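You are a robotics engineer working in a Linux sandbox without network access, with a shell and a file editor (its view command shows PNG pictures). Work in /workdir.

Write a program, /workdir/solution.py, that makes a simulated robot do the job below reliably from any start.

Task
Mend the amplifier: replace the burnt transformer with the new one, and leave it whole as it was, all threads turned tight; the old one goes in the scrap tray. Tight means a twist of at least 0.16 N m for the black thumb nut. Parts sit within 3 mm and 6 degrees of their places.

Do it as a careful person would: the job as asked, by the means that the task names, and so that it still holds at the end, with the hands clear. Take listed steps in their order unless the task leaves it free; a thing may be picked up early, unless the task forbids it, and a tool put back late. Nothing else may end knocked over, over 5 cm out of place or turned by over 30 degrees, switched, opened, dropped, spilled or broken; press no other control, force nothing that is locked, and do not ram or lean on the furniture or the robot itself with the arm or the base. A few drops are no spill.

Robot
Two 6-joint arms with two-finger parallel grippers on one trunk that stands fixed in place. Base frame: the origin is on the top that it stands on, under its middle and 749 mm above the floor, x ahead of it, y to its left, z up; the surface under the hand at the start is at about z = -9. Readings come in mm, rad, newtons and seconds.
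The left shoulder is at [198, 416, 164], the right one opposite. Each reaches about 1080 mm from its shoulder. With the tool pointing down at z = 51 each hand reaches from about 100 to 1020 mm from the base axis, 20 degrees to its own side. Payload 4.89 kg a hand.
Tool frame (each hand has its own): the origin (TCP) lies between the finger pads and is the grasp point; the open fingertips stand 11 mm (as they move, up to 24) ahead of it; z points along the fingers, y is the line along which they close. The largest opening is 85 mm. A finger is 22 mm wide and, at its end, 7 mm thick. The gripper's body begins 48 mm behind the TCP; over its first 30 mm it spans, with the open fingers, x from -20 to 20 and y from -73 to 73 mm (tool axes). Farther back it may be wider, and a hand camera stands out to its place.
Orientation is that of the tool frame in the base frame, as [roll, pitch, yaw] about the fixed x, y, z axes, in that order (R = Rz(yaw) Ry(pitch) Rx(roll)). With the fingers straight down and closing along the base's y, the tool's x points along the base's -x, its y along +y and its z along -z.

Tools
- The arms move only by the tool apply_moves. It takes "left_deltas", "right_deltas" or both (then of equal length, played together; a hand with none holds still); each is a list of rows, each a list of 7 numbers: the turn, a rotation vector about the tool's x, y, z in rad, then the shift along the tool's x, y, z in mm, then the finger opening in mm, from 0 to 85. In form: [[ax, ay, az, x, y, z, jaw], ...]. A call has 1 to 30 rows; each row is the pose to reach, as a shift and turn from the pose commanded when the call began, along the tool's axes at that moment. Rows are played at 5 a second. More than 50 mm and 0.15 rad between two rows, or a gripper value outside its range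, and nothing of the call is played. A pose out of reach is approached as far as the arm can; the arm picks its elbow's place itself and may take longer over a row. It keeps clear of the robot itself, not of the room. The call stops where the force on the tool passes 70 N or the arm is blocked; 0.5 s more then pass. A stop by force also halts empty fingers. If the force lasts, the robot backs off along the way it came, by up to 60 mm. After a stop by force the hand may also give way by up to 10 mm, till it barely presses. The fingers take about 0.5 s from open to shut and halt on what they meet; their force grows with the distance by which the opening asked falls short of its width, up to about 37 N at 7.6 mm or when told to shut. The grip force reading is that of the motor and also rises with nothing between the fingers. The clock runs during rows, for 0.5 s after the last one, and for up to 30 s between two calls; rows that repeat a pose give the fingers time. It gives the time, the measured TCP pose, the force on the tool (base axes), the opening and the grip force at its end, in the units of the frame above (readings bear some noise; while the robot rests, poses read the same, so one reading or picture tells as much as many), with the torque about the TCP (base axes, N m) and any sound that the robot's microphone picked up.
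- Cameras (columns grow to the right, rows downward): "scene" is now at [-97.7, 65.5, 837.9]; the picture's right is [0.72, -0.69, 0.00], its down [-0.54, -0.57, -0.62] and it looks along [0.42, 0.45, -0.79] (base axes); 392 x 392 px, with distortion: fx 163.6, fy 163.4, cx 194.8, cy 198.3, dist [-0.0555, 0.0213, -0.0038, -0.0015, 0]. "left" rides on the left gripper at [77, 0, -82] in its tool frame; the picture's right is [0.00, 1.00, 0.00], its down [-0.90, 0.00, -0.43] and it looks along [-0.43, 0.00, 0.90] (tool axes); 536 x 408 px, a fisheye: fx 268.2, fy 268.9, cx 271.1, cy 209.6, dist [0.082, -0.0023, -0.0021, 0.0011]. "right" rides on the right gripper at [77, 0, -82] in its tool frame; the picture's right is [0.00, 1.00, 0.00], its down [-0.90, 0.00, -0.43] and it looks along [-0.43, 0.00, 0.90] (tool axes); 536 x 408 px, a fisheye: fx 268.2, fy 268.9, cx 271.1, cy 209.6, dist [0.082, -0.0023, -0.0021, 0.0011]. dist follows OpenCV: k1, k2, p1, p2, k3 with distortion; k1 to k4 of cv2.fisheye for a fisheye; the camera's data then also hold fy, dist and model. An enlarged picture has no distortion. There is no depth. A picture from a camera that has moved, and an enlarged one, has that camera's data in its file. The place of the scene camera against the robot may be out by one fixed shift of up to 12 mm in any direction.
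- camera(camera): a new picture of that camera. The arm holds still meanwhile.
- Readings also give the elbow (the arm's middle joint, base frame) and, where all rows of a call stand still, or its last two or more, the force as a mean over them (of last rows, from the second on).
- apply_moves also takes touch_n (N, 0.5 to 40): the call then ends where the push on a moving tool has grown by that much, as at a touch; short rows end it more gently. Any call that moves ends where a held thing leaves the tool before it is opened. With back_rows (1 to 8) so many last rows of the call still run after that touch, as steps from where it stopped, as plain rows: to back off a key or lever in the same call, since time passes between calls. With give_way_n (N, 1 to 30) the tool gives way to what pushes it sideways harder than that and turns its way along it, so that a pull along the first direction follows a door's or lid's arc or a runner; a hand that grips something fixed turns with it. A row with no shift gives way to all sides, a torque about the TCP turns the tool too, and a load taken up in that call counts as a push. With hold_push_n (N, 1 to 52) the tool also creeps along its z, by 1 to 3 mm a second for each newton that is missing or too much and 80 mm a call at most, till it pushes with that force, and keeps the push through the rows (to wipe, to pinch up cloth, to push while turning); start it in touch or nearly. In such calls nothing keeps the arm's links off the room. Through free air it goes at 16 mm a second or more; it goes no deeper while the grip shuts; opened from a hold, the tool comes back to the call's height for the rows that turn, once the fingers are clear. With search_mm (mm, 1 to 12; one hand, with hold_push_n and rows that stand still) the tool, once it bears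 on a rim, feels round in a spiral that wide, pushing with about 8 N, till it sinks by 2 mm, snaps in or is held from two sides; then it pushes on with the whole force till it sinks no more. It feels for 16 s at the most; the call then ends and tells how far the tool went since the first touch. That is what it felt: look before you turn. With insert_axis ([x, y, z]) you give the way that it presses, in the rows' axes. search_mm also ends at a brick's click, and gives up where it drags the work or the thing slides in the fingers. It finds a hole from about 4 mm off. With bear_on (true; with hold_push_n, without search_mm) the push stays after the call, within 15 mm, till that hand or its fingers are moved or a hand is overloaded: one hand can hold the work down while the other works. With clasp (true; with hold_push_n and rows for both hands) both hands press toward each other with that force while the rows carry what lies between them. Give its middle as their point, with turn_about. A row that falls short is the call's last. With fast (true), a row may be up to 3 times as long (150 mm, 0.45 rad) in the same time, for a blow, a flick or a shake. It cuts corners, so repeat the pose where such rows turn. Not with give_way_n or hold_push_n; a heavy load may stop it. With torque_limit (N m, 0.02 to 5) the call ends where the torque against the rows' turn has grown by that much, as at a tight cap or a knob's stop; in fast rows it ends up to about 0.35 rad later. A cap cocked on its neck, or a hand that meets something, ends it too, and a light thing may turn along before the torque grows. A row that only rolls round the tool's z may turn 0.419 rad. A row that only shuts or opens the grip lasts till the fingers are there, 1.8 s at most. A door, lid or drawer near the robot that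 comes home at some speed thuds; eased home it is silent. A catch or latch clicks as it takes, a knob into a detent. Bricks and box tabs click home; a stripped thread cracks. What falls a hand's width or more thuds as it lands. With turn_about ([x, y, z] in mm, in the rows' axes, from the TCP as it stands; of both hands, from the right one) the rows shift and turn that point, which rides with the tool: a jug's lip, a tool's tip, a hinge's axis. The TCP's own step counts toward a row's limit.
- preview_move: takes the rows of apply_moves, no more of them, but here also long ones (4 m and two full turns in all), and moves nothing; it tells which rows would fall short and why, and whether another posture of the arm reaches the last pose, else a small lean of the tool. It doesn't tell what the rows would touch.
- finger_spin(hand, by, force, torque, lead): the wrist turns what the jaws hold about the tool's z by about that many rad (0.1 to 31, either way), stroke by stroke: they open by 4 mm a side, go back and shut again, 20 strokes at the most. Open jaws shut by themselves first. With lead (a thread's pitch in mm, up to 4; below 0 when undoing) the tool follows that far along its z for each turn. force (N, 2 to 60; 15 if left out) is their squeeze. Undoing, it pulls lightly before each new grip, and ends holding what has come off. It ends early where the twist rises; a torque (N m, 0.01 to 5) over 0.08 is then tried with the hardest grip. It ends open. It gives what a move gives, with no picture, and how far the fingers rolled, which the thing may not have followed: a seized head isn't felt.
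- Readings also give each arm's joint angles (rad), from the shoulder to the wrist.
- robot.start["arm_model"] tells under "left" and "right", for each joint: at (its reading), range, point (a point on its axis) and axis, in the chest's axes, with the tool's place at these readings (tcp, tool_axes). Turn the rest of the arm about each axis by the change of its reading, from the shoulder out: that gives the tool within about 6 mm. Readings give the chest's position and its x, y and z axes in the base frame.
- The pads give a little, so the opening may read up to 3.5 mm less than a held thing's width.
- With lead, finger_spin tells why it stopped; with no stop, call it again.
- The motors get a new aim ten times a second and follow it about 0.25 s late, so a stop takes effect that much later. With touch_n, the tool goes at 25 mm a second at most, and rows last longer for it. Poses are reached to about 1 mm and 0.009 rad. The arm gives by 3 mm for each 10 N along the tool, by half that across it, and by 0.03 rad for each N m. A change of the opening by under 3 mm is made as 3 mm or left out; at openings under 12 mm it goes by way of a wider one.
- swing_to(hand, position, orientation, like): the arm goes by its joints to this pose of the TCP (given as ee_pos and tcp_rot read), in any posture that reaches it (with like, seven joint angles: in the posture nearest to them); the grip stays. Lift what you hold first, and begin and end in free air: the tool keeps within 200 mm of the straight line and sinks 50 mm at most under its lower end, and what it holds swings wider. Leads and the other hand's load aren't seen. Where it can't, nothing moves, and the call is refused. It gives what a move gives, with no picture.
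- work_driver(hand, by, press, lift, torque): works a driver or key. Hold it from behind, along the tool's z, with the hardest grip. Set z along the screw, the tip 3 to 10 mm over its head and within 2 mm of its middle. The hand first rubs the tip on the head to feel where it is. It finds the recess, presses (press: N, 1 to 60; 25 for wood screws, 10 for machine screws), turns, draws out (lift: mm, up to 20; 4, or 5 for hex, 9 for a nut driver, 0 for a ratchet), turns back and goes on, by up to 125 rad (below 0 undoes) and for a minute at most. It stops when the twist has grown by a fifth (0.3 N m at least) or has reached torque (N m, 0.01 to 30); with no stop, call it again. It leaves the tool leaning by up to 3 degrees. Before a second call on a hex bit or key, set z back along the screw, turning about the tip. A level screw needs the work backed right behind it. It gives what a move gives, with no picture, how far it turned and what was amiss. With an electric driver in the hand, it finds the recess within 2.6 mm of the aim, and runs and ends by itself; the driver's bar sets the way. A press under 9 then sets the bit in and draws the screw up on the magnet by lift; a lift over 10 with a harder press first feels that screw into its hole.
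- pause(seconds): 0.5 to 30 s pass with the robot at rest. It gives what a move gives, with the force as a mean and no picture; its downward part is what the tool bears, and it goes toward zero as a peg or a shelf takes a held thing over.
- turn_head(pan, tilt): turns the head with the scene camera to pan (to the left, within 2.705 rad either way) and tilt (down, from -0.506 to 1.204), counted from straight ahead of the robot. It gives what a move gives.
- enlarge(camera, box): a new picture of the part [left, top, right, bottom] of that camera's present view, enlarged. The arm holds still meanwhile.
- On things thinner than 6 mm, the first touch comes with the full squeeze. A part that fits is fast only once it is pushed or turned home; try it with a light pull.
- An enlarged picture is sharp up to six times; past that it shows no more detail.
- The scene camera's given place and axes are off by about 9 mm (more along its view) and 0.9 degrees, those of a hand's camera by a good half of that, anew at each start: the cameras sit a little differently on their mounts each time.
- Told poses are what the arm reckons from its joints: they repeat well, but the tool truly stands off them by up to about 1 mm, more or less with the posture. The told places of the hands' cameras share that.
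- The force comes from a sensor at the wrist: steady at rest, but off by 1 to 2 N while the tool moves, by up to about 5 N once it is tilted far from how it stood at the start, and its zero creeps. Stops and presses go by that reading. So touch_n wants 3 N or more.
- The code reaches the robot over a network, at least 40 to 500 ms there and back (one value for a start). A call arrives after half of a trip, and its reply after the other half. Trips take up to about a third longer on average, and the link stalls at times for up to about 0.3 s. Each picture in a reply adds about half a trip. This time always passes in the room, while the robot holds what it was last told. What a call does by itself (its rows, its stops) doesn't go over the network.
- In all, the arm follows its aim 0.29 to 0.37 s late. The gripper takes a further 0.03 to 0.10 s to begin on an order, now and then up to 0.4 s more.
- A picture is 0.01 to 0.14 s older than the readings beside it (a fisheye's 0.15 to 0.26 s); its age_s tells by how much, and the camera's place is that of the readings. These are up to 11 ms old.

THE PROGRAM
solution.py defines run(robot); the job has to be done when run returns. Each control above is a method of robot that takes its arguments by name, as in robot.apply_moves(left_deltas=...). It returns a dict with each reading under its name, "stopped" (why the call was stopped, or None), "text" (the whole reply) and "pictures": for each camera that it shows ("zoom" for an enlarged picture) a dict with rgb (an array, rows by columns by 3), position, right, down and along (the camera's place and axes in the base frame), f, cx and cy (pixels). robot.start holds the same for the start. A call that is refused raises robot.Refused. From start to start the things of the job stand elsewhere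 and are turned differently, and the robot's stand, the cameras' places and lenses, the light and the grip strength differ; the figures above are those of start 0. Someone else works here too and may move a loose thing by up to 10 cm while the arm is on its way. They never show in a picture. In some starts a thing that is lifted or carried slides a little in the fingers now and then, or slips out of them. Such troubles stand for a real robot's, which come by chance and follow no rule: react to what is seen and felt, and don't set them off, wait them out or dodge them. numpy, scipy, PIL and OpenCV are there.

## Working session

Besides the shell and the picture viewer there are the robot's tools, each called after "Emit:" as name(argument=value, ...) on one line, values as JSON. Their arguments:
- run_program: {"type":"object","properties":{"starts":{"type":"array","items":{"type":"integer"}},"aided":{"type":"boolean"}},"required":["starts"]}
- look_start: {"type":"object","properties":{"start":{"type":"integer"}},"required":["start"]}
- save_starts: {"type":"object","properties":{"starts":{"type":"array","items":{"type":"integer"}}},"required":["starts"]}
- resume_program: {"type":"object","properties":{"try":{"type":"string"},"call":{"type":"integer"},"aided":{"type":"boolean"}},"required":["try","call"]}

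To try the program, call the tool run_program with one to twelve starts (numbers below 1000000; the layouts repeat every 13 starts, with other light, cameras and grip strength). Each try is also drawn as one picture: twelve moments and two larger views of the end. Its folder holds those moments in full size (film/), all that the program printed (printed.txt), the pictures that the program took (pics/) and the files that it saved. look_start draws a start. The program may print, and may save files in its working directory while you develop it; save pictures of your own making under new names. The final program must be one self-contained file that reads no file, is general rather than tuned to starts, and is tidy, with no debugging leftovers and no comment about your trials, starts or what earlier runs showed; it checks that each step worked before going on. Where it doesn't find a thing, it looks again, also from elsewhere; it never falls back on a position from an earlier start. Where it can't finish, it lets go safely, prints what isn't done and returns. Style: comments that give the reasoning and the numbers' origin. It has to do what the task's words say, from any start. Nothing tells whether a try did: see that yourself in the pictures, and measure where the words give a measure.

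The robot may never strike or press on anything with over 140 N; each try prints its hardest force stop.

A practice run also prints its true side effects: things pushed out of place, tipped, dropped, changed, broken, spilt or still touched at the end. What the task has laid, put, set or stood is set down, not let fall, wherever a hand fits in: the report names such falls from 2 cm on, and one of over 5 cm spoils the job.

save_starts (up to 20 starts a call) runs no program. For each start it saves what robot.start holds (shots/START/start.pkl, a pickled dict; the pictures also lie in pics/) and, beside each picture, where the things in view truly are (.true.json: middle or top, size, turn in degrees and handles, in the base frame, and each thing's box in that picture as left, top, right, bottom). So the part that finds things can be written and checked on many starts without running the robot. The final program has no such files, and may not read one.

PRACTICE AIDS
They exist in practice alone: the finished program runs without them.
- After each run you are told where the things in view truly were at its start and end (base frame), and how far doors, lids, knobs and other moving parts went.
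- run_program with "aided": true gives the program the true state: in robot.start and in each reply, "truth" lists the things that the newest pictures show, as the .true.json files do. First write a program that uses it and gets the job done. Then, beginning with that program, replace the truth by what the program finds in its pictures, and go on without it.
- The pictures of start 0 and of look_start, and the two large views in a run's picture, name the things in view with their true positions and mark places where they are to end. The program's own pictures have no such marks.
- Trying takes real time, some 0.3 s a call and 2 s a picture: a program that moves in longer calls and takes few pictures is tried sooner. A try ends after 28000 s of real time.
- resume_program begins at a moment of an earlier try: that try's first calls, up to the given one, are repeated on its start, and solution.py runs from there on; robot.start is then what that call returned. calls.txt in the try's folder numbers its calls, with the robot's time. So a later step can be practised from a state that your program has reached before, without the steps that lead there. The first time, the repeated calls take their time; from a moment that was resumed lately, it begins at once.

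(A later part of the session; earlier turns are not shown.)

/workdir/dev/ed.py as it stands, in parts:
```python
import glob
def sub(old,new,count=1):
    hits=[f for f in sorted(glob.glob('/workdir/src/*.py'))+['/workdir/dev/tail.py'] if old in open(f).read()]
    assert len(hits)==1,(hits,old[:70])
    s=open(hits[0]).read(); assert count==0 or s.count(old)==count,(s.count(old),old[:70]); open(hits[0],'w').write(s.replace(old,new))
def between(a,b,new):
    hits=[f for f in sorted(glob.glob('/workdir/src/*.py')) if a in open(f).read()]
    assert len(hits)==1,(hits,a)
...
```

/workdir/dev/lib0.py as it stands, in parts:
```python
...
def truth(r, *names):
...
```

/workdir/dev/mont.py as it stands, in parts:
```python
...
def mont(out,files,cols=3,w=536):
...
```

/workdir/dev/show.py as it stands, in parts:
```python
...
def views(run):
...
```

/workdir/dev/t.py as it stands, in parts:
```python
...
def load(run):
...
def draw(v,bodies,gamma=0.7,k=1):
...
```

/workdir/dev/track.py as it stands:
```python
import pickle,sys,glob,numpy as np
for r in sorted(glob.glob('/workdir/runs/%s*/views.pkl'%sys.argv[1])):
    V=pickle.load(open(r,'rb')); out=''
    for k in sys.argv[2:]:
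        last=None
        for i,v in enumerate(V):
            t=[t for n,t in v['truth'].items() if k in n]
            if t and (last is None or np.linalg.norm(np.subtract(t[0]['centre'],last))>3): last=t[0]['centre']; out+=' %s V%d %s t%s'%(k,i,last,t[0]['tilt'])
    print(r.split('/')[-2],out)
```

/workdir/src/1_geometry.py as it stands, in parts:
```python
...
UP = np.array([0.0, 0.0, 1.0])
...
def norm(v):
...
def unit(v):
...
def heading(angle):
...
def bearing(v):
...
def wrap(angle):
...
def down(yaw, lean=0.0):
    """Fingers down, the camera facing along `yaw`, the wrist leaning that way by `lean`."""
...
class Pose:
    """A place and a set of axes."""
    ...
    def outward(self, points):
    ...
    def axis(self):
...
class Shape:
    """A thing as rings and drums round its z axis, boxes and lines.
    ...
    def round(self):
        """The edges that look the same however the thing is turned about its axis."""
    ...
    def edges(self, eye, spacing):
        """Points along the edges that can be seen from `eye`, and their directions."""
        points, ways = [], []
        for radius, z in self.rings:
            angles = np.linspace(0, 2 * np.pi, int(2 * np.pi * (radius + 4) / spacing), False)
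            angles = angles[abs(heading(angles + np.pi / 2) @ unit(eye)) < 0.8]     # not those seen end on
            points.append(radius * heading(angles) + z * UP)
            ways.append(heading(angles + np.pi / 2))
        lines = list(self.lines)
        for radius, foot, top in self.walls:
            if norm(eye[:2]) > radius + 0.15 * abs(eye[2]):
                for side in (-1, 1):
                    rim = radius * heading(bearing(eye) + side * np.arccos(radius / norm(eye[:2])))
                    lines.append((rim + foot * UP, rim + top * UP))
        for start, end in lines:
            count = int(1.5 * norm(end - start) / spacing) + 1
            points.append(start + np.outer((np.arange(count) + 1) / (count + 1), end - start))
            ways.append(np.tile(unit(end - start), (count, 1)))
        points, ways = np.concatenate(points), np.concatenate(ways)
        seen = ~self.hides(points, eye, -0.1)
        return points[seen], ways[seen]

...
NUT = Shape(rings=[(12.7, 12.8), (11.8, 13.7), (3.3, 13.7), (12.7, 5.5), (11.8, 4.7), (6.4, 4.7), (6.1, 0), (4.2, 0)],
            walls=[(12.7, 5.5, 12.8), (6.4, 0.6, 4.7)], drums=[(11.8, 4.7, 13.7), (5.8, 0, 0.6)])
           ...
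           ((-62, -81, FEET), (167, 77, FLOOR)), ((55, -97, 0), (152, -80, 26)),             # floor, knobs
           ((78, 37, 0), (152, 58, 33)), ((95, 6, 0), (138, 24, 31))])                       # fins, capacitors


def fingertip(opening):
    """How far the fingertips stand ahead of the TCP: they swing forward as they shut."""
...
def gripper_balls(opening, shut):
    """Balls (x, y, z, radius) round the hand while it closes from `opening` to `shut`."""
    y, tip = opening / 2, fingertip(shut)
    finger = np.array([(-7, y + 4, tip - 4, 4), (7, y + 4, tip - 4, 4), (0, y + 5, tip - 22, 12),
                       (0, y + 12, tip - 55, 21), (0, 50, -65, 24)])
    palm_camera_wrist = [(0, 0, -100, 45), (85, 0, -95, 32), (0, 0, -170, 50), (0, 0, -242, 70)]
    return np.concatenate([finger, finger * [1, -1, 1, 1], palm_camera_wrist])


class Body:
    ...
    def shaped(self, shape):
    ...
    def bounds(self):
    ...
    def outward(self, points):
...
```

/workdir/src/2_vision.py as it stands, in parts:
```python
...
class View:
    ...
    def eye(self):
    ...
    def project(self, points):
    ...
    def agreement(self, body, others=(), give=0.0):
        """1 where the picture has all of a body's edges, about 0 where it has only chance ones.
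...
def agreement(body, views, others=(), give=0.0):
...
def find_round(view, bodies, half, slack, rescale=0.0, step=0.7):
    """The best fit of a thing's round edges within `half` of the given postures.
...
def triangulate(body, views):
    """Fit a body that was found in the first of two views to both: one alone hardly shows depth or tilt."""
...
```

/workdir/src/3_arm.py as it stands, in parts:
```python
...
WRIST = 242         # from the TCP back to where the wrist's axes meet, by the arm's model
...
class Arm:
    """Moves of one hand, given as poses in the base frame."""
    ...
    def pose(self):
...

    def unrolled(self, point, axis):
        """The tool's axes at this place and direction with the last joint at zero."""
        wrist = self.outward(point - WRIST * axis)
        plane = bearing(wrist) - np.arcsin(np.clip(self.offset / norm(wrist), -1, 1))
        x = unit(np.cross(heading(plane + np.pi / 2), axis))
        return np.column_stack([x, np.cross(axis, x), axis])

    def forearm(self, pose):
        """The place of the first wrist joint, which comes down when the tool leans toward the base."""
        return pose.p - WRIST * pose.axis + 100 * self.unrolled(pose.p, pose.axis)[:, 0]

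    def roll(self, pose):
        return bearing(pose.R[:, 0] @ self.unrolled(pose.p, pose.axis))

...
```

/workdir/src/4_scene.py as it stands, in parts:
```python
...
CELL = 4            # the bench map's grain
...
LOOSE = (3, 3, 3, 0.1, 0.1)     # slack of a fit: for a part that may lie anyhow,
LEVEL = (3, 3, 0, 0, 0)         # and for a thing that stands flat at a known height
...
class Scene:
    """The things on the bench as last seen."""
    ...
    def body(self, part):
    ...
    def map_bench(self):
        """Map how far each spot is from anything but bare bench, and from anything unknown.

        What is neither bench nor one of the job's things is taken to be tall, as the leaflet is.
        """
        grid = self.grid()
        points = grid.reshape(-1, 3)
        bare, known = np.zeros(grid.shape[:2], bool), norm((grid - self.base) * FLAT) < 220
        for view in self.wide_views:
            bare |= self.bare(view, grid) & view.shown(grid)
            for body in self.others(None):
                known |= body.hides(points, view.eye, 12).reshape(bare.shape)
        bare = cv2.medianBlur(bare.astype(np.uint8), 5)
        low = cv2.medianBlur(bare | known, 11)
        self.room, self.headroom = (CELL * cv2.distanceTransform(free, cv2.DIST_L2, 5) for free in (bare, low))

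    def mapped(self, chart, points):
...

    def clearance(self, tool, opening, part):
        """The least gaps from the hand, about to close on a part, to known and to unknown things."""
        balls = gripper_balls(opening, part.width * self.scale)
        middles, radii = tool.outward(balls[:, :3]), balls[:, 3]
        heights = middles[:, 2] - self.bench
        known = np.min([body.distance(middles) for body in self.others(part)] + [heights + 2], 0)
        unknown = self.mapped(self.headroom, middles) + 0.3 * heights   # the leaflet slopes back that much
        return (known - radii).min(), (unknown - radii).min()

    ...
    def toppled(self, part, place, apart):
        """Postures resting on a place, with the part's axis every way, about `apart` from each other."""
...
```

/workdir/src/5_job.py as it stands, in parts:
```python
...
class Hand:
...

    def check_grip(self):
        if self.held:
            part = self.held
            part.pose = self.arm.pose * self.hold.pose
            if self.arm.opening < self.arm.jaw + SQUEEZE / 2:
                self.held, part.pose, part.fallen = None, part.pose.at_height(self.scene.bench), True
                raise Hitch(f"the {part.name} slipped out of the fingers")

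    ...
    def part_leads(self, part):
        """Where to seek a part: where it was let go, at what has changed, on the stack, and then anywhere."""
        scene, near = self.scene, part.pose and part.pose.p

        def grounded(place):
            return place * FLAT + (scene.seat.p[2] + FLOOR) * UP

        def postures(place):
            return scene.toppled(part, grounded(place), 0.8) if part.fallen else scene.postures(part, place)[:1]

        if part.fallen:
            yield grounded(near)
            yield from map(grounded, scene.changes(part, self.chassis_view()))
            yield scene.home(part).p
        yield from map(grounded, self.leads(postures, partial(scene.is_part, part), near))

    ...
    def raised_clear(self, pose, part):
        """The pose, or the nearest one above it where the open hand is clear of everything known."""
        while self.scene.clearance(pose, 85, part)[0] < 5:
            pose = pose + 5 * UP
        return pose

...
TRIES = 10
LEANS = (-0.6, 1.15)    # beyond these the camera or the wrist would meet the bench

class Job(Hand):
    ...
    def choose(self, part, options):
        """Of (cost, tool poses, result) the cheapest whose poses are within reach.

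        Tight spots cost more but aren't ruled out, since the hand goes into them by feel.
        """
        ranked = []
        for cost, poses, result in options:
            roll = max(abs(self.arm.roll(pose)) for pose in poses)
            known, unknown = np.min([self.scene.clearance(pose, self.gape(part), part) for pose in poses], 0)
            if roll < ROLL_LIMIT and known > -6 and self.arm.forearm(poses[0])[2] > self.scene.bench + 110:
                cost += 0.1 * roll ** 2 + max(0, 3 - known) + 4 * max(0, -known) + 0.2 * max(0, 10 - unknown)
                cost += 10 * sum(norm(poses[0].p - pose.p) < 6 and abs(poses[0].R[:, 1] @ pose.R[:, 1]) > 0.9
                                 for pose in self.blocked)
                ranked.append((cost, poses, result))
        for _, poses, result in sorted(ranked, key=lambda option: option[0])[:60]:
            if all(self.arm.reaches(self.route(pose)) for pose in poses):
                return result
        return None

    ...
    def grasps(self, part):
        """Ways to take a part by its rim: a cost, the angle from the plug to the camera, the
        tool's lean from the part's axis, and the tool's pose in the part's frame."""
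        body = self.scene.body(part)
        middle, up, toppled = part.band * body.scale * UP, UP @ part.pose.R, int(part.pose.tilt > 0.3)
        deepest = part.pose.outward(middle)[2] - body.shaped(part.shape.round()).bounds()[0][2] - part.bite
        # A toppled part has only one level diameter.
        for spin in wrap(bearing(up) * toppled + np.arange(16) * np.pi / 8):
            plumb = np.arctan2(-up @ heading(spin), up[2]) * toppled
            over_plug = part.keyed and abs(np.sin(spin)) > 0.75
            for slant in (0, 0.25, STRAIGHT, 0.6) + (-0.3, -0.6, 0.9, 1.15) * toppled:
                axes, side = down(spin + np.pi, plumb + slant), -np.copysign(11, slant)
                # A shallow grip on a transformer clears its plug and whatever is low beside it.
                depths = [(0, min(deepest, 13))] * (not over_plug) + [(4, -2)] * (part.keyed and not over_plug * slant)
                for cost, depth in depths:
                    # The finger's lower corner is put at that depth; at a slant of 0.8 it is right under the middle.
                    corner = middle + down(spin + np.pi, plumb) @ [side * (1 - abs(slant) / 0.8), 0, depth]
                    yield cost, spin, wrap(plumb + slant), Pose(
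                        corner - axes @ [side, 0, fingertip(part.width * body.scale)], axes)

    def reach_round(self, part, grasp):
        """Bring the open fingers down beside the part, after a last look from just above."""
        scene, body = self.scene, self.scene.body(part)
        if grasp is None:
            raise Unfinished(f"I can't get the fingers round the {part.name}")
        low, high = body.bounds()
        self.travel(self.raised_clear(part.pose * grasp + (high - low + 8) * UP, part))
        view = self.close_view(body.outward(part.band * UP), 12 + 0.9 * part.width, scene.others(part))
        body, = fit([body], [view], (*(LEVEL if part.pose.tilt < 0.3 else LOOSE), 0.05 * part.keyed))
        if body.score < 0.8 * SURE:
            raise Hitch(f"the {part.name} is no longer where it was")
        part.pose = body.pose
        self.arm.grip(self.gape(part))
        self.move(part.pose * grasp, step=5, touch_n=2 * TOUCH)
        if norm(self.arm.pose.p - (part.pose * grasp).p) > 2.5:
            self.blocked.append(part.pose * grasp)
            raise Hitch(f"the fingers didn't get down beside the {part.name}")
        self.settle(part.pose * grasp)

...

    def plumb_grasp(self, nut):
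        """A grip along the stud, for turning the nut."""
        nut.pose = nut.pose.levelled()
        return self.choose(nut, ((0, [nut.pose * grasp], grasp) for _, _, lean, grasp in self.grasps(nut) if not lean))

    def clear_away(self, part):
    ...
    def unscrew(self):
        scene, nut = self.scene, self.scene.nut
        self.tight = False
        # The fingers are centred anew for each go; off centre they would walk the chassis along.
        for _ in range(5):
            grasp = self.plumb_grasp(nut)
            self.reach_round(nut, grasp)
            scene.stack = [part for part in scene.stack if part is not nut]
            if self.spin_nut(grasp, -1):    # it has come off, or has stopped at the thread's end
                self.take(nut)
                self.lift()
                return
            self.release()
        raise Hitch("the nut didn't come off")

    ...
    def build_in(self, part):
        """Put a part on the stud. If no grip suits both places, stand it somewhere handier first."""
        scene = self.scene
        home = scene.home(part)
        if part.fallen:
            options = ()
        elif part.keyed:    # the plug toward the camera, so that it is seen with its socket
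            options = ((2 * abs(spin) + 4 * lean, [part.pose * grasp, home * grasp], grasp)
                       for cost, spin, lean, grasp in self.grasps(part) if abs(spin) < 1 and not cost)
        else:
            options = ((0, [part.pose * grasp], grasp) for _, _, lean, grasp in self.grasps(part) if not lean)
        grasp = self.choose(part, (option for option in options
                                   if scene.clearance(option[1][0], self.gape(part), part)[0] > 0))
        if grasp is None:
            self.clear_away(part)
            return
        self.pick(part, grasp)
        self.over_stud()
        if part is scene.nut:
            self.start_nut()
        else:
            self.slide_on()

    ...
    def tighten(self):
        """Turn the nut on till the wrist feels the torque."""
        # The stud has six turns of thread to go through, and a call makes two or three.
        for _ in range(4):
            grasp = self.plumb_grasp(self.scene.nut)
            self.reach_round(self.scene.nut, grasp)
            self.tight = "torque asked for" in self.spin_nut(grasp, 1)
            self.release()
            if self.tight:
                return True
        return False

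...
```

Emit:
run_program(starts=[132,133,134,135,136], aided=true)

```text
start 132: the program ran to its end; ended at 1658 s after 981 calls; force stops 0; side effects: none; picture: runs/029_start132/film.png
truly, at the start (base frame, mm): amplifier chassis middle [286.0, 495.0, 23.0], turned -72.0 degrees; new transformer middle [179.0, 273.0, 11.0], turned 28.0 degrees; clamp disc middle [277.0, 548.0, 39.0], turned -72.0 degrees; black thumb nut middle [277.0, 548.0, 50.0], turned -72.0 degrees; burnt transformer middle [281.0, 537.0, 21.0], turned -72.0 degrees; scrap tray top [169.0, 104.0, 1.0], turned 90.0 degrees; scrap tray middle [169.0, 104.0, 9.0], turned -90.0 degrees
truly, at the end (base frame, mm): amplifier chassis middle [286.0, 494.0, 23.0], turned -72.0 degrees; new transformer middle [280.0, 537.0, 21.0], turned -71.0 degrees; clamp disc middle [277.0, 547.0, 39.0], turned -64.0 degrees; black thumb nut middle [249.0, 686.0, 10.0], turned -119.0 degrees; burnt transformer middle [161.0, 124.0, 15.0], turned 178.0 degrees; scrap tray top [169.0, 104.0, 1.0], turned 90.0 degrees; amplifier leaflet middle [552.0, 371.0, 129.0], turned -93.0 degrees; dimmer switch middle [242.0, -465.0, 26.0], turned -80.0 degrees; blue battery middle [242.0, -540.0, 15.0], turned -84.0 degrees
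Stopped: I can't find the thumb nut. Not done: tightening the nut.

start 133: the program ran to its end; ended at 1497 s after 949 calls; force stops 1, the hardest at 101 N; side effects: none; picture: runs/029_start133/film.png
truly, at the start (base frame, mm): amplifier chassis middle [202.0, 623.0, 25.0], turned -84.0 degrees; new transformer middle [454.0, 556.0, 12.0], turned 124.0 degrees; clamp disc middle [205.0, 680.0, 41.0], turned -84.0 degrees; black thumb nut middle [205.0, 680.0, 54.0], turned 29.0 degrees; burnt transformer middle [206.0, 668.0, 22.0], turned -84.0 degrees; scrap tray top [152.0, 202.0, 2.0], turned 96.0 degrees
truly, at the end (base frame, mm): amplifier chassis middle [202.0, 623.0, 25.0], turned -84.0 degrees; new transformer middle [207.0, 669.0, 22.0], turned -84.0 degrees; clamp disc middle [206.0, 680.0, 41.0], turned -157.0 degrees; black thumb nut middle [206.0, 680.0, 53.0], turned 3.0 degrees; burnt transformer middle [153.0, 203.0, 16.0], turned -75.0 degrees; scrap tray top [152.0, 202.0, 2.0], turned 96.0 degrees; dimmer switch middle [251.0, -394.0, 26.0], turned -85.0 degrees; blue battery middle [245.0, -469.0, 15.0], turned -89.0 degrees; lantern deck middle [366.0, -514.0, 17.0], turned -80.0 degrees; blue battery middle [239.0, -539.0, 15.0], turned 77.0 degrees
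The amplifier is mended and the burnt transformer is in the scrap tray.
leaflet not seen at end

start 134: the program ran to its end; ended at 1209 s after 624 calls; force stops 0; side effects: none; picture: runs/029_start134/film.png
truly, at the start (base frame, mm): amplifier chassis middle [475.0, 475.0, 24.0], turned -139.0 degrees; new transformer middle [397.0, 250.0, 11.0], turned -98.0 degrees; clamp disc middle [522.0, 504.0, 39.0], turned -139.0 degrees; black thumb nut middle [522.0, 504.0, 50.0], turned -139.0 degrees; burnt transformer middle [513.0, 497.0, 21.0], turned -139.0 degrees; scrap tray top [287.0, 124.0, 1.0], turned 37.0 degrees; amplifier leaflet middle [589.0, 164.0, 123.0], turned -134.0 degrees; scrap tray middle [287.0, 124.0, 9.0], turned -143.0 degrees
truly, at the end (base frame, mm): amplifier chassis middle [475.0, 475.0, 24.0], turned -139.0 degrees; new transformer middle [512.0, 497.0, 21.0], turned -139.0 degrees; clamp disc middle [521.0, 504.0, 39.0], turned 51.0 degrees; black thumb nut middle [521.0, 504.0, 50.0], turned -86.0 degrees; burnt transformer middle [286.0, 128.0, 15.0], turned 150.0 degrees; scrap tray top [287.0, 124.0, 1.0], turned 37.0 degrees; amplifier leaflet middle [589.0, 164.0, 123.0], turned -134.0 degrees
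The amplifier is mended and the burnt transformer is in the scrap tray.

start 135: the program ran to its end; ended at 1227 s after 776 calls; force stops 0; side effects: none; picture: runs/029_start135/film.png
truly, at the start (base frame, mm): amplifier chassis middle [458.0, 522.0, 25.0], turned -87.0 degrees; new transformer middle [229.0, 356.0, 12.0], turned -88.0 degrees; clamp disc middle [464.0, 579.0, 41.0], turned -87.0 degrees; black thumb nut middle [464.0, 579.0, 54.0], turned 94.0 degrees; burnt transformer middle [465.0, 568.0, 22.0], turned -87.0 degrees; scrap tray top [282.0, 122.0, 2.0], turned -135.0 degrees; amplifier leaflet middle [591.0, 167.0, 127.0], turned -134.0 degrees; scrap tray middle [282.0, 122.0, 10.0], turned 45.0 degrees
truly, at the end (base frame, mm): amplifier chassis middle [457.0, 522.0, 25.0], turned -87.0 degrees; new transformer middle [463.0, 567.0, 22.0], turned -87.0 degrees; clamp disc middle [462.0, 580.0, 41.0], turned 159.0 degrees; black thumb nut middle [463.0, 580.0, 53.0], turned 125.0 degrees; burnt transformer middle [283.0, 120.0, 16.0], turned -165.0 degrees; scrap tray top [282.0, 122.0, 2.0], turned -135.0 degrees; amplifier leaflet middle [591.0, 167.0, 127.0], turned -134.0 degrees
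The amplifier is mended and the burnt transformer is in the scrap tray.

start 136: the program ran to its end; ended at 1184 s after 611 calls; force stops 0; side effects: none; picture: runs/029_start136/film.png
truly, at the start (base frame, mm): amplifier chassis middle [293.0, 590.0, 18.0], turned -145.0 degrees; new transformer middle [286.0, 331.0, 5.0], turned 111.0 degrees; clamp disc middle [342.0, 615.0, 33.0], turned -145.0 degrees; black thumb nut middle [342.0, 615.0, 45.0], turned 13.0 degrees; burnt transformer middle [333.0, 608.0, 15.0], turned -145.0 degrees; scrap tray top [258.0, 160.0, -5.0], turned 88.0 degrees; amplifier leaflet middle [562.0, 297.0, 119.0], turned -84.0 degrees; scrap tray middle [258.0, 160.0, 4.0], turned -92.0 degrees
truly, at the end (base frame, mm): amplifier chassis middle [292.0, 591.0, 18.0], turned -145.0 degrees; new transformer middle [332.0, 608.0, 15.0], turned -146.0 degrees; clamp disc middle [341.0, 615.0, 33.0], turned -138.0 degrees; black thumb nut middle [342.0, 615.0, 44.0], turned -155.0 degrees; burnt transformer middle [256.0, 154.0, 9.0], turned -24.0 degrees; scrap tray top [258.0, 160.0, -5.0], turned 88.0 degrees; dimmer switch middle [206.0, -442.0, 17.0], turned -86.0 degrees; amplifier leaflet middle [587.0, 306.0, 119.0], turned -91.0 degrees; blue battery middle [198.0, -517.0, 8.0], turned -90.0 degrees
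The amplifier is mended and the burnt transformer is in the scrap tray.
MOVED amplifier leaflet [562.0, 297.0, 119.0] [587.0, 306.0, 119.0] 0
```

```bash
cd /workdir && ./lg 029_start133 170 | grep -B5 -A2 'passed its'; ./py dev/track.py 029_start136 leaflet; ./lg 029_start132 130 | tac | sed '/< lower/q' | tac | head -14
```

```text
1233.6 > build_in thumb
1233.6 > clear_away thumb
1233.6 < choose [-2.7 -6.4 22.8 y-112.6 t163.8]
1239.3 fit (V161) ([123.1 802.6 11.2 y-41.9 t87.3] s1.063 q0.51)
1241.1 ~ R8 TOUCH (138.30 818.80 21.00) (-0.60 1.70 4.00) 36.00
1246.3 ~ R3 the force on the tool passed its limit at 101 N (the readings are from after the stop) (139.10 819.80 18.20) (-0.30 0.00 -4.50) 26.50
1249.3 < take [1.5 -0.1 23.5 y-111.6 t163.1] s1.063 q0.35 w/s 24.92
1252.6 > park
029_start136  leaflet V0 [562.0, 297.0, 119.0] t0 leaflet V60 [587.0, 306.0, 119.0] t0
1410.6 < lower 1.91
1420.3 recognise V155 [246.8 688.6 -6.4 y-0.1 t4.4] s1.001 q0.41
1428.2 recognise V156 [276.8 547.4 7.2 y-71.5 t0.0] s1.001 q0.84
1428.2 < locate_chassis True [276.8 547.5 7.2 y-71.5 t0.0]
1428.2 > find_part thumb
1435.5 recognise V157 [255.9 682.4 11.7 y60.6 t89.6] s1.001 q0.57
1442.3 recognise V158 [256.3 682.2 11.1 y60.3 t89.2] s1.001 q0.57
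1449.7 triang (V158 V159) [255.9 682.4 10.3 y61.9 t90.3] s1.001 q0.48
1449.7 triang (V158 V159) [239.9 690.9 7.1 y59.4 t90.7] s1.001 q0.36
1460.0 recognise V161 [248.5 566.6 38.3 y27.3 t68.4] s1.001 q0.55
1468.3 recognise V163 [255.5 682.4 7.9 y58.1 t87.9] s1.001 q0.58
1475.2 recognise V164 [256.1 682.6 11.0 y60.3 t89.3] s1.001 q0.58
1482.7 triang (V164 V165) [256.0 682.4 9.3 y59.7 t90.0] s1.001 q0.42
1482.7 triang (V164 V165) [239.9 691.4 9.5 y60.1 t90.8] s1.001 q0.39
```

```bash
cd /workdir && ./lg 029_start136 130 | grep -B9 -A3 -m1 'V60'; ./py - <<'E'
from show import *
ims=[]
for run,ns in (('029_start132',(158,159)),('029_start133',(161,162))):
    V=views(run)
    for n in ns:
        v=V[n]
        b=v.fits[0] if v.fits else None
        if b is None:
            sc=Scene(np.array([60,420,0.])); sc.scale=1.001
            b=find_round(V[158],sc.toppled(sc.nut,np.array([249,686,-2.]),0.25),10,LOOSE,step=1); b=triangulate(b,[V[158],V[159]])
        print(n,b.pose.p.round(1),v.truth['black thumb nut']['centre'],b.outward(6.85*UP).round(1),[round(v.agreement(b.shaped(Shape(rings=[r],drums=[*NUT.walls,*NUT.drums]))),2) for r in NUT.rings], round(v.agreement(b),2))
        im=draw(v,[b]); c=v.project(b.outward(7*UP)).astype(int); r=int(22*v.picture['f']/norm(v.eye-b.pose.p)); ims.append(cv2.resize(im[max(0,c[1]-r):c[1]+r,max(0,c[0]-r):c[0]+r],(330,330)))
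mont('/tmp/a.png',ims,4,330)
E
```

```text
158 [255.9 682.4  10.4] [249.0, 686.0, 10.0] [249.9 685.6  10.3] [np.float64(0.19), np.float64(0.47), 0.0, np.float64(-0.25), np.float64(0.39), 0.0, np.float64(0.39), np.float64(0.39)] 0.48
159 [255.9 682.4  10.4] [249.0, 686.0, 10.0] [249.9 685.6  10.3] [np.float64(-0.2), np.float64(0.59), np.float64(0.48), np.float64(0.15), np.float64(0.37), 0.0, np.float64(0.06), 0.0] 0.48
161 [123.1 802.6  11.2] [129.0, 809.0, 11.0] [128.1 807.9  11.5] [np.float64(-0.11), np.float64(0.58), np.float64(0.27), np.float64(0.51), np.float64(0.45), 0.0, np.float64(0.01), 0.0] 0.51
162 [122.9 802.7  13.8] [128.0, 808.0, 14.0] [127.9 808.   14.1] [np.float64(-0.15), np.float64(0.15), np.float64(0.27), np.float64(0.6), np.float64(0.51), 0.0, np.float64(0.3), 0.0] 0.35
```

View /tmp/a.png

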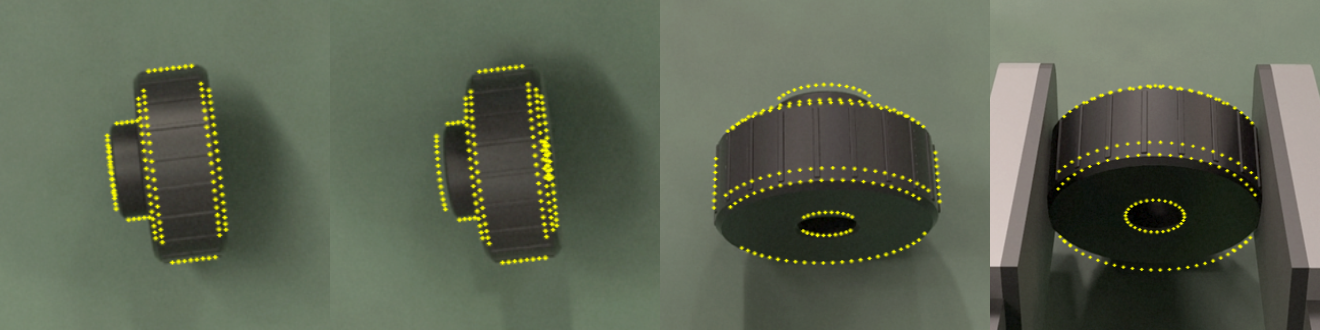

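```bash
cd /workdir && ./py - <<'E'
from show import *
V=views('029_start133'); v=V[162]; print(v.tool.p,v.tool.axis.round(2),np.degrees(np.pi-v.tool.tilt), v.tool.R[:,1].round(2))
V=views('029_start136')
for n in range(57,62): v=V[n]; print(n,v.tool.p.round(),v.tool.axis.round(2),v.tool.R[:,0].round(2))
E
./lg 029_start133 130 | grep -B4 -m1 '1233.6 > build'; ./lg 029_start136 130 | grep -B3 -A9 -m1 'V58'
```

```text
[138.2 819.3  20.2] [-0.64 -0.69 -0.34] 70.41653887341347 [-0.73  0.68 -0.  ]
57 [280. 134. 310.] [-0.26  0.34 -0.91] [-0.55  0.72  0.42]
58 [278. 132. 310.] [-0.26  0.33 -0.91] [-0.55  0.72  0.42]
59 [364. 560. 119.] [-0.79  0.18 -0.59] [-0.43  0.52  0.74]
60 [363. 561.  50.] [-0.78  0.18 -0.59] [-0.43  0.53  0.73]
61 [230. 156. 108.] [ 0.55  0.15 -0.82] [-0.79 -0.21 -0.57]
1227.6 recognise V159 [124.3 803.2 11.0 y-40.9 t82.1] s1.063 q0.57
1233.6 triang (V159 V160) [124.2 803.5 10.1 y-41.2 t82.1] s1.063 q0.52
1233.6 triang (V159 V160) [137.4 817.2 12.3 y-41.2 t96.4] s1.063 q0.44
1233.6 < locate [124.2 803.5 10.1 y-41.2 t82.1] TRUE [129.0, 809.0, 11.0] y-43.0 t90 z[-5.0, 27.0]
1233.6 > build_in thumb
```

```bash
cd /workdir && ./py - <<'E'
from ed import *
sub('''            angles = angles[abs(heading(angles + np.pi / 2) @ unit(eye)) < 0.8]     # not those seen end on
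''','''            # Left out: what is seen end on, and a wall's rounded border where that faces the eye.
            facing = heading(angles) @ unit(eye) * (radius in self.walls[:, 0])
            angles = angles[(abs(heading(angles + np.pi / 2) @ unit(eye)) < 0.8) & (facing < 0.7)]
''')
sub("(-0.3, -0.6, 0.9, 1.15) * toppled","(-0.3, *LEANS) * toppled")
sub("LEANS = (-0.6, 1.15)    # beyond these the camera or the wrist would meet the bench","LEANS = (-0.6, 0.9)     # well short of where the camera or the wrist would meet the bench")
sub("(*(LEVEL if part.pose.tilt < 0.3 else LOOSE), 0.05 * part.keyed))","(3, 3, 3 * (part.pose.tilt > 0.3), 0, 0, 0.05 * part.keyed))")
between('''    def forearm(self, pose):''','''    def roll(self, pose):''','''    def wrist_balls(self, pose):
        """Balls (x, y, z, radius) round the wrist's joints and the forearm's end, by the arm's model."""
        axes = self.unrolled(pose.p, pose.axis)
        wrist = pose.p - WRIST * pose.axis
        joint = wrist + 100 * axes[:, 0]
        forearm = joint - self.offset * heading(self.plane(wrist) + np.pi / 2)
        return np.c_[[wrist, joint, forearm], [70, 70, 70]]

''')
sub('''    def unrolled(self, point, axis):
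        """The tool's axes at this place and direction with the last joint at zero."""
        wrist = self.outward(point - WRIST * axis)
        plane = bearing(wrist) - np.arcsin(np.clip(self.offset / norm(wrist), -1, 1))
        x = unit(np.cross(heading(plane + np.pi / 2), axis))
''','''    def plane(self, wrist):
        """The bearing of the upright plane in which the arm bends."""
        out = self.outward(wrist)
        return bearing(out) - np.arcsin(np.clip(self.offset / norm(out), -1, 1))

    def unrolled(self, point, axis):
        """The tool's axes at this place and direction with the last joint at zero."""
        x = unit(np.cross(heading(self.plane(point - WRIST * axis) + np.pi / 2), axis))
''')
sub('''    palm_camera_wrist = [(0, 0, -100, 45), (85, 0, -95, 32), (0, 0, -170, 50), (0, 0, -242, 70)]
    return np.concatenate([finger, finger * [1, -1, 1, 1], palm_camera_wrist])''','''    palm_camera_flange = [(0, 0, -100, 45), (85, 0, -95, 32), (0, 0, -170, 50)]
    return np.concatenate([finger, finger * [1, -1, 1, 1], palm_camera_flange])''')
between('''    def clearance(self, tool, opening, part):''','''        heights = middles''','''    def clearance(self, balls, part):
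        """The least gaps from these balls to known things other than the part, and to unknown things."""
        middles, radii = balls[:, :3], balls[:, 3]
''')
sub('''    def check_grip(self):''','''    def clearance(self, tool, opening, part):
        """The least gaps from hand and wrist, about to close on a part, to known and to unknown things."""
        balls = gripper_balls(opening, part.width * self.scene.scale)
        balls[:, :3] = tool.outward(balls[:, :3])
        return self.scene.clearance(np.concatenate([balls, self.arm.wrist_balls(tool)]), part)

    def check_grip(self):''')
sub("while self.scene.clearance(pose, 85, part)[0] < 5:","while self.clearance(pose, 85, part)[0] < 5:")
sub("np.min([self.scene.clearance(pose,","np.min([self.clearance(pose,")
sub("if scene.clearance(option[1][0]","if self.clearance(option[1][0]")
sub(" and known > -6 and self.arm.forearm(poses[0])[2] > self.scene.bench + 110:"," and known > -6:")
E
./build inject; ./py dev/lint.py; ./py - <<'E'
from t import *
import pickle,glob
s=pickle.load(open(glob.glob('/workdir/shots/*/start.pkl')[0],'rb'))
m=s['arm_model']['left']; print(np.array(m['point'])+[0,0,164]); print(np.round(m['axis'],2))
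class R: start=s
a=Arm(R,'left'); print(a.offset,a.pose.p); print(a.wrist_balls(a.pose).round())
t=[t for t in pickle.load(open('/workdir/runs/029_start136/views.pkl','rb'))[0]['truth'].values() if 'leaf' in t['name']][0]; print(t)
E
```

```text
1802 solution.py
undefined names {}
undefined attrs {}
unused defs ['run']
unused globals []
long lines [(1209, 121), (1442, 124)]
[[ 60.  420.  164. ]
 [191.6 378.4 164. ]
 [191.6 378.4 164. ]
 [ 82.2 467.1 585.9]
 [199.2 836.5 526.6]
 [320.3 798.1 526.6]
 [350.4 893.5 426.6]]
[[ 0.    0.   -1.  ]
 [-0.95  0.3   0.  ]
 [ 0.    0.    0.  ]
 [-0.95  0.3   0.  ]
 [ 0.95 -0.3   0.  ]
 [ 0.3   0.95 -0.  ]
 [ 0.    0.    1.  ]]
-133.86972 [350.4 893.4 284.5]
[[350. 894. 526.  70.]
 [320. 798. 527.  70.]
 [193. 839. 527.  70.]]
{'name': 'amplifier leaflet', 'centre': [562.0, 297.0, 119.0], 'size': [404.0, 185.0, 255.0], 'yaw': -84.0, 'tilt': 0, 'foot_top_z': [-9.0, 246.0], 'when': 1.2}
```

```bash
cd /workdir && ./py - <<'E'
from ed import *
sub('''        self.room, self.headroom = (CELL * cv2.distanceTransform(free, cv2.DIST_L2, 5) for free in (bare, low))
''','''        self.room, outside, inside = (CELL * cv2.distanceTransform(area, cv2.DIST_L2, 5) for area in (bare, low, 1 - low))
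        self.headroom = outside - inside / 2
''')
sub("+ 0.2 * max(0, 10 - unknown)","+ 0.2 * max(0, 10 - unknown) + max(0, -10 - unknown)")
E
./build inject
```

```text
1803 solution.py
```

Emit:
run_program(starts=[137,138,139,140,141,142], aided=true)

```text
start 137: the program ran to its end; ended at 1452 s after 772 calls; force stops 0; side effects: none; picture: runs/030_start137/film.png
truly, at the start (base frame, mm): amplifier chassis middle [484.0, 511.0, 25.0], turned 163.0 degrees; new transformer middle [383.0, 280.0, 12.0], turned -46.0 degrees; clamp disc middle [536.0, 486.0, 42.0], turned 163.0 degrees; black thumb nut middle [536.0, 486.0, 55.0], turned 24.0 degrees; burnt transformer middle [525.0, 489.0, 23.0], turned 163.0 degrees; scrap tray top [246.0, 80.0, 2.0], turned 24.0 degrees; amplifier leaflet middle [641.0, 166.0, 123.0], turned -137.0 degrees; scrap tray middle [246.0, 80.0, 10.0], turned -156.0 degrees
truly, at the end (base frame, mm): amplifier chassis middle [484.0, 511.0, 25.0], turned 163.0 degrees; new transformer middle [525.0, 489.0, 23.0], turned 163.0 degrees; clamp disc middle [536.0, 486.0, 42.0], turned 142.0 degrees; black thumb nut middle [536.0, 486.0, 54.0], turned 167.0 degrees; burnt transformer middle [245.0, 83.0, 16.0], turned 132.0 degrees; scrap tray top [246.0, 80.0, 2.0], turned 24.0 degrees; amplifier leaflet middle [641.0, 166.0, 123.0], turned -137.0 degrees
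The amplifier is mended and the burnt transformer is in the scrap tray.

start 138: the program ran to its end; ended at 1560 s after 951 calls; force stops 0; side effects: none; picture: runs/030_start138/film.png
truly, at the start (base frame, mm): amplifier chassis middle [195.0, 685.0, 22.0], turned -34.0 degrees; new transformer middle [225.0, 444.0, 9.0], turned -74.0 degrees; clamp disc middle [153.0, 723.0, 38.0], turned -34.0 degrees; black thumb nut middle [153.0, 723.0, 51.0], turned 157.0 degrees; burnt transformer middle [163.0, 717.0, 19.0], turned -34.0 degrees; scrap tray top [279.0, 284.0, -1.0], turned 96.0 degrees; scrap tray middle [279.0, 284.0, 7.0], turned -84.0 degrees
truly, at the end (base frame, mm): amplifier chassis middle [195.0, 684.0, 22.0], turned -34.0 degrees; new transformer middle [163.0, 715.0, 19.0], turned -33.0 degrees; clamp disc middle [153.0, 721.0, 38.0], turned 99.0 degrees; black thumb nut middle [157.0, 760.0, 16.0], turned -164.0 degrees; burnt transformer middle [279.0, 282.0, 13.0], turned -179.0 degrees; scrap tray top [279.0, 284.0, -1.0], turned 96.0 degrees; dimmer switch middle [261.0, -388.0, 21.0], turned -81.0 degrees; blue battery middle [260.0, -463.0, 12.0], turned -85.0 degrees; lantern deck middle [384.0, -500.0, 11.0], turned -76.0 degrees; blue battery middle [259.0, -533.0, 12.0], turned 81.0 degrees
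Stopped: 10 goes at the thumb nut failed: the fingers didn't get down beside the thumb nut. Not done: tightening the nut.
leaflet not seen at end

start 139: the program ran to its end; ended at 1800 s after 1069 calls; force stops 0; side effects: none; picture: runs/030_start139/film.png
truly, at the start (base frame, mm): amplifier chassis middle [236.0, 675.0, 20.0], turned -138.0 degrees; new transformer middle [235.0, 473.0, 8.0], turned -23.0 degrees; clamp disc middle [279.0, 703.0, 34.0], turned -138.0 degrees; black thumb nut middle [279.0, 703.0, 45.0], turned -138.0 degrees; burnt transformer middle [271.0, 696.0, 17.0], turned -138.0 degrees; scrap tray top [255.0, 270.0, -1.0], turned 94.0 degrees; amplifier leaflet middle [497.0, 342.0, 123.0], turned -85.0 degrees; lantern deck middle [281.0, -490.0, 13.0], turned -81.0 degrees; scrap tray middle [255.0, 270.0, 6.0], turned -86.0 degrees; dimmer switch middle [169.0, -367.0, 23.0], turned -86.0 degrees
truly, at the end (base frame, mm): amplifier chassis middle [240.0, 672.0, 20.0], turned -140.0 degrees; new transformer middle [276.0, 693.0, 17.0], turned -140.0 degrees; clamp disc middle [284.0, 699.0, 34.0], turned -133.0 degrees; black thumb nut middle [284.0, 699.0, 45.0], turned -82.0 degrees; burnt transformer middle [241.0, 298.0, 12.0], turned -11.0 degrees; scrap tray top [255.0, 270.0, -1.0], turned 94.0 degrees; dimmer switch middle [169.0, -367.0, 23.0], turned -86.0 degrees; blue battery middle [161.0, -442.0, 12.0], turned -90.0 degrees; lantern deck middle [281.0, -490.0, 13.0], turned -81.0 degrees; amplifier leaflet middle [497.0, 342.0, 123.0], turned -85.0 degrees; blue battery middle [153.0, -511.0, 12.0], turned 76.0 degrees
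The amplifier is mended and the burnt transformer is in the scrap tray.

start 140: the program ran to its end; ended at 1620 s after 811 calls; force stops 0; side effects: none; picture: runs/030_start140/film.png
truly, at the start (base frame, mm): amplifier chassis middle [463.0, 462.0, 22.0], turned -96.0 degrees; new transformer middle [239.0, 350.0, 9.0], turned -179.0 degrees; clamp disc middle [478.0, 517.0, 38.0], turned -96.0 degrees; black thumb nut middle [478.0, 517.0, 51.0], turned -25.0 degrees; burnt transformer middle [477.0, 505.0, 19.0], turned -96.0 degrees; scrap tray top [212.0, 72.0, -2.0], turned 18.0 degrees; amplifier leaflet middle [620.0, 153.0, 134.0], turned -127.0 degrees; scrap tray middle [212.0, 72.0, 6.0], turned -162.0 degrees
truly, at the end (base frame, mm): amplifier chassis middle [463.0, 463.0, 22.0], turned -96.0 degrees; new transformer middle [476.0, 507.0, 19.0], turned -96.0 degrees; clamp disc middle [477.0, 518.0, 38.0], turned -103.0 degrees; black thumb nut middle [453.0, 488.0, 16.0], turned -22.0 degrees; burnt transformer middle [198.0, 85.0, 13.0], turned -89.0 degrees; scrap tray top [212.0, 72.0, -2.0], turned 18.0 degrees; amplifier leaflet middle [620.0, 153.0, 134.0], turned -127.0 degrees
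Stopped: 10 goes at the thumb nut failed: the fingers didn't get down beside the thumb nut. Not done: tightening the nut.

start 141: the program ran to its end; ended at 1778 s after 1063 calls; force stops 0; side effects: none; picture: runs/030_start141/film.png
truly, at the start (base frame, mm): amplifier chassis middle [243.0, 598.0, 22.0], turned -36.0 degrees; new transformer middle [301.0, 396.0, 10.0], turned -11.0 degrees; clamp disc middle [206.0, 635.0, 37.0], turned -36.0 degrees; black thumb nut middle [206.0, 635.0, 48.0], turned -36.0 degrees; burnt transformer middle [215.0, 629.0, 20.0], turned -36.0 degrees; scrap tray top [125.0, 244.0, 1.0], turned -153.0 degrees
truly, at the end (base frame, mm): amplifier chassis middle [242.0, 597.0, 22.0], turned -35.0 degrees; new transformer middle [213.0, 628.0, 20.0], turned -36.0 degrees; clamp disc middle [204.0, 634.0, 37.0], turned 111.0 degrees; black thumb nut middle [204.0, 634.0, 48.0], turned 105.0 degrees; burnt transformer middle [123.0, 244.0, 14.0], turned -165.0 degrees; scrap tray top [125.0, 244.0, 1.0], turned -153.0 degrees; amplifier leaflet middle [527.0, 431.0, 120.0], turned -92.0 degrees; dimmer switch middle [254.0, -525.0, 26.0], turned -78.0 degrees; scrap tray middle [125.0, 244.0, 9.0], turned 27.0 degrees
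The amplifier is mended and the burnt transformer is in the scrap tray.

start 142: the program ran to its end; ended at 991 s after 493 calls; force stops 0; side effects: none; picture: runs/030_start142/film.png
truly, at the start (base frame, mm): amplifier chassis middle [310.0, 690.0, 16.0], turned -96.0 degrees; new transformer middle [302.0, 469.0, 4.0], turned -47.0 degrees; clamp disc middle [324.0, 741.0, 31.0], turned -96.0 degrees; black thumb nut middle [324.0, 741.0, 43.0], turned -74.0 degrees; burnt transformer middle [322.0, 730.0, 14.0], turned -96.0 degrees; scrap tray top [225.0, 199.0, -5.0], turned 90.0 degrees; amplifier leaflet middle [543.0, 560.0, 131.0], turned -88.0 degrees; scrap tray middle [225.0, 199.0, 3.0], turned -90.0 degrees
truly, at the end (base frame, mm): amplifier chassis middle [310.0, 690.0, 16.0], turned -96.0 degrees; new transformer middle [293.0, 604.0, 22.0], turned -65.0 degrees; burnt transformer middle [223.0, 205.0, 8.0], turned 151.0 degrees; scrap tray top [225.0, 199.0, -5.0], turned 90.0 degrees; amplifier leaflet middle [543.0, 560.0, 131.0], turned -88.0 degrees; dimmer switch middle [316.0, -378.0, 17.0], turned -77.0 degrees; blue battery middle [320.0, -453.0, 8.0], turned -81.0 degrees; blue battery middle [325.0, -523.0, 8.0], turned 85.0 degrees; lantern deck middle [447.0, -480.0, 9.0], turned -72.0 degrees
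Stopped: 10 goes at the new transformer failed: the fingers didn't get down beside the new transformer. Not done: fitting the new transformer, putting the disc back, tightening the nut.
```

```bash
cd /workdir && for s in 138 140 142; do ./lg 030_start$s 130 | tac | sed '/INJECTED/q' | tac | grep -E 'FOUND|choose|TOUCH' | sed -E 's/^ *[0-9.]+ //; s/\(-?[0-9.]+ -?[0-9.]+ -?[0-9.]+\) [0-9.]+$//' | head -11 | tr '\n' ' '; echo; done; ./py - <<'E'
from show import *
ims=[]
for s in (138,140,142):
    V=views('030_start%d'%s); v=V[len(V)-2]; ims.append(draw(v,v.fits))
mont('/tmp/a.png',ims,3,400)
E
```

```text
FOUND thumb [159.4 754.4 16.9 y19.6 t94.4] TRUE [157.0, 760.0, 17.0] y-149.0 t101 z[-3.0, 36.0] seatxy [-16.97 34.04] < choose [-3.0 -12.3 8.7 y76.1 t85.6] ~ R6 TOUCH (155.60 764.50 53.40)  < choose [-9.2 -12.5 13.1 y-126.3 t109.6] ~ R4 TOUCH (148.00 764.30 58.40)  < choose [-3.6 -14.7 16.2 y-103.8 t123.2] ~ R8 TOUCH (152.10 770.70 46.20)  < choose [-7.7 -10.5 19.2 y-126.2 t139.0] ~ R5 TOUCH (148.10 770.70 49.50)  < choose [2.2 14.3 17.4 y-98.8 t127.6] ~ R10 TOUCH (162.70 758.80 37.40)  
FOUND thumb [449.5 480.5 17.0 y-21.6 t86.3] TRUE [453.0, 488.0, 16.0] y-23.0 t90 z[-3.0, 34.0] seatxy [ 31.41 -20.31] < choose [-8.7 -11.7 13.3 y-126.7 t108.3] ~ R7 TOUCH (448.60 492.70 39.60)  < choose [-8.7 -11.7 13.3 y-126.6 t108.1] ~ R7 TOUCH (449.20 493.80 43.40)  < choose [-3.7 -14.8 7.3 y75.9 t76.3] ~ R4 TOUCH (452.30 487.60 59.90)  < choose [-3.2 -12.8 0.4 y-104.2 t42.1] ~ R7 TOUCH (449.80 480.00 44.10)  < choose [-8.7 -11.7 13.4 y-126.7 t108.4] ~ R7 TOUCH (448.70 492.90 41.10)  
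FOUND new [285.4 611.0 8.3 y-65.2 t14.0] TRUE [293.0, 604.0, 22.0] y-65.0 t14 z[0.0, 45.0] seatxy [139.17 -15.62] < choose [-1.1 -1.1 21.5 y45.0 t165.7] ~ R10 TOUCH (288.20 616.30 36.30)  < choose [0.0 0.0 19.3 y45.0 t180.0] ~ R10 TOUCH (289.60 614.80 34.60)  < choose [0.0 0.0 19.3 y45.0 t180.0] ~ R10 TOUCH (289.70 614.50 34.70)  < choose [0.0 0.0 19.3 y45.0 t180.0] ~ R10 TOUCH (289.70 615.30 34.50)  < choose [0.0 0.0 19.3 y45.0 t180.0] ~ R10 TOUCH (289.70 615.00 34.60)  
```

View /tmp/a.png

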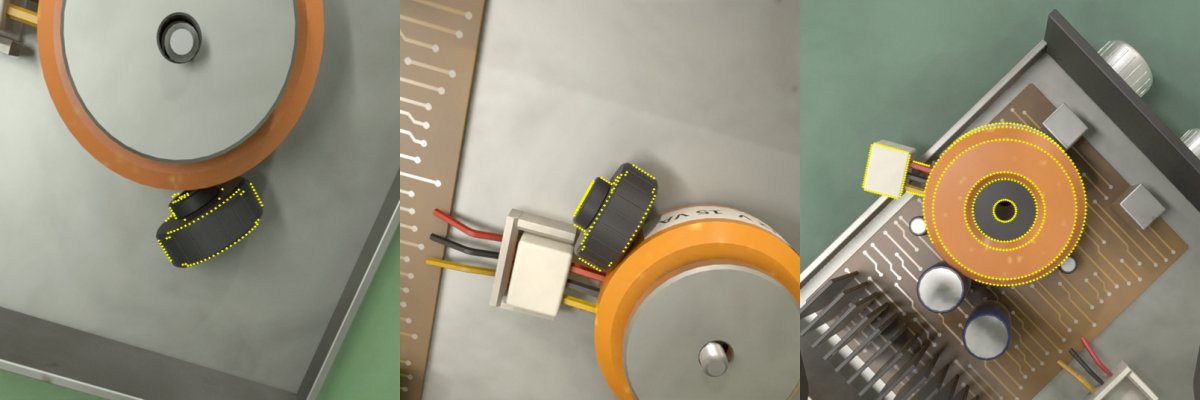

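```bash
cd /workdir && for p in burnt new clamp thumb; do echo $p $(grep -L INJECTED runs/0{0,1,20,24}*/log.txt 2>/dev/null | xargs grep -l "the $p.*slipped" | wc -l); done; ls runs/0{0,1}*/log.txt | wc -l; ./py - <<'E'
from ed import *
between('''                # A shallow grip on a transformer clears its plug''','''    def reach_round(''','''                # Where room is short, a transformer may be taken shallow and the others off centre.
                if part.keyed:
                    ways = [(0, 0, deepest)] * (not over_plug) + [(4, 0, -2)] * (not over_plug or not slant)
                else:
                    ways = [(0, 0, deepest)] + [(4, -7, deepest), (4, 7, deepest)] * (not slant)
                for cost, aside, depth in ways:
                    # The finger's lower corner is put at that depth; at a slant of 0.8 it is right under the middle.
                    corner = middle + down(spin + np.pi, plumb) @ [aside + side * (1 - abs(slant) / 0.8), 0, depth]
                    tcp = corner - axes @ [side, 0, fingertip(part.width * body.scale)]
                    yield cost, spin, wrap(plumb + slant), Pose(tcp, axes)

''')
sub('''        deepest = part.pose.outward(middle)[2] - body.shaped(part.shape.round()).bounds()[0][2] - part.bite
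''','''        lowest = body.shaped(part.shape.round()).bounds()[0][2]
        deepest = min(part.pose.outward(middle)[2] - lowest - part.bite, 13)
''')
sub('''        return self.choose(nut, ((0, [nut.pose * grasp], grasp) for _, _, lean, grasp in self.grasps(nut) if not lean))
''','''        return self.choose(nut, self.plumb_grasps(nut))
''')
sub('''    def plumb_grasp(self, nut):
        """A grip along the stud, for turning the nut."""
''','''    def plumb_grasps(self, part):
        """Options to take a part along its axis, by its middle."""
        return [(0, [part.pose * grasp], grasp) for cost, _, lean, grasp in self.grasps(part) if not cost and not lean]

    def turning_grasp(self, nut):
''')
sub("self.plumb_grasp(nut)","self.turning_grasp(nut)")
sub("self.plumb_grasp(self.scene.nut)","self.turning_grasp(self.scene.nut)")
sub('''            options = ((0, [part.pose * grasp], grasp) for _, _, lean, grasp in self.grasps(part) if not lean)
''','''            options = self.plumb_grasps(part)
''')
sub('''        if part.fallen:
            options = ()
''','''        if part.fallen or any(norm(pose.p - part.pose.p) < 40 for pose in self.blocked):
            options = ()
''')
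sub('''           ((78, 37, 0), (152, 58, 33)), ((95, 6, 0), (138, 24, 31))])                       # fins, capacitors
''','''           ((78, 37, 0), (152, 58, 33)), ((95, 6, 0), (138, 24, 31))])                       # fins, capacitors
''')
E
./build; ./py dev/lint.py
```

```text
burnt 3
new 5
clamp 2
thumb 0
46
1810 solution.py
undefined names {}
undefined attrs {}
unused defs ['run']
unused globals []
long lines [(835, 122), (1210, 121), (1299, 133), (1447, 124)]ls: cannot access 'runs/00*/log.txt': No such file or directory
```

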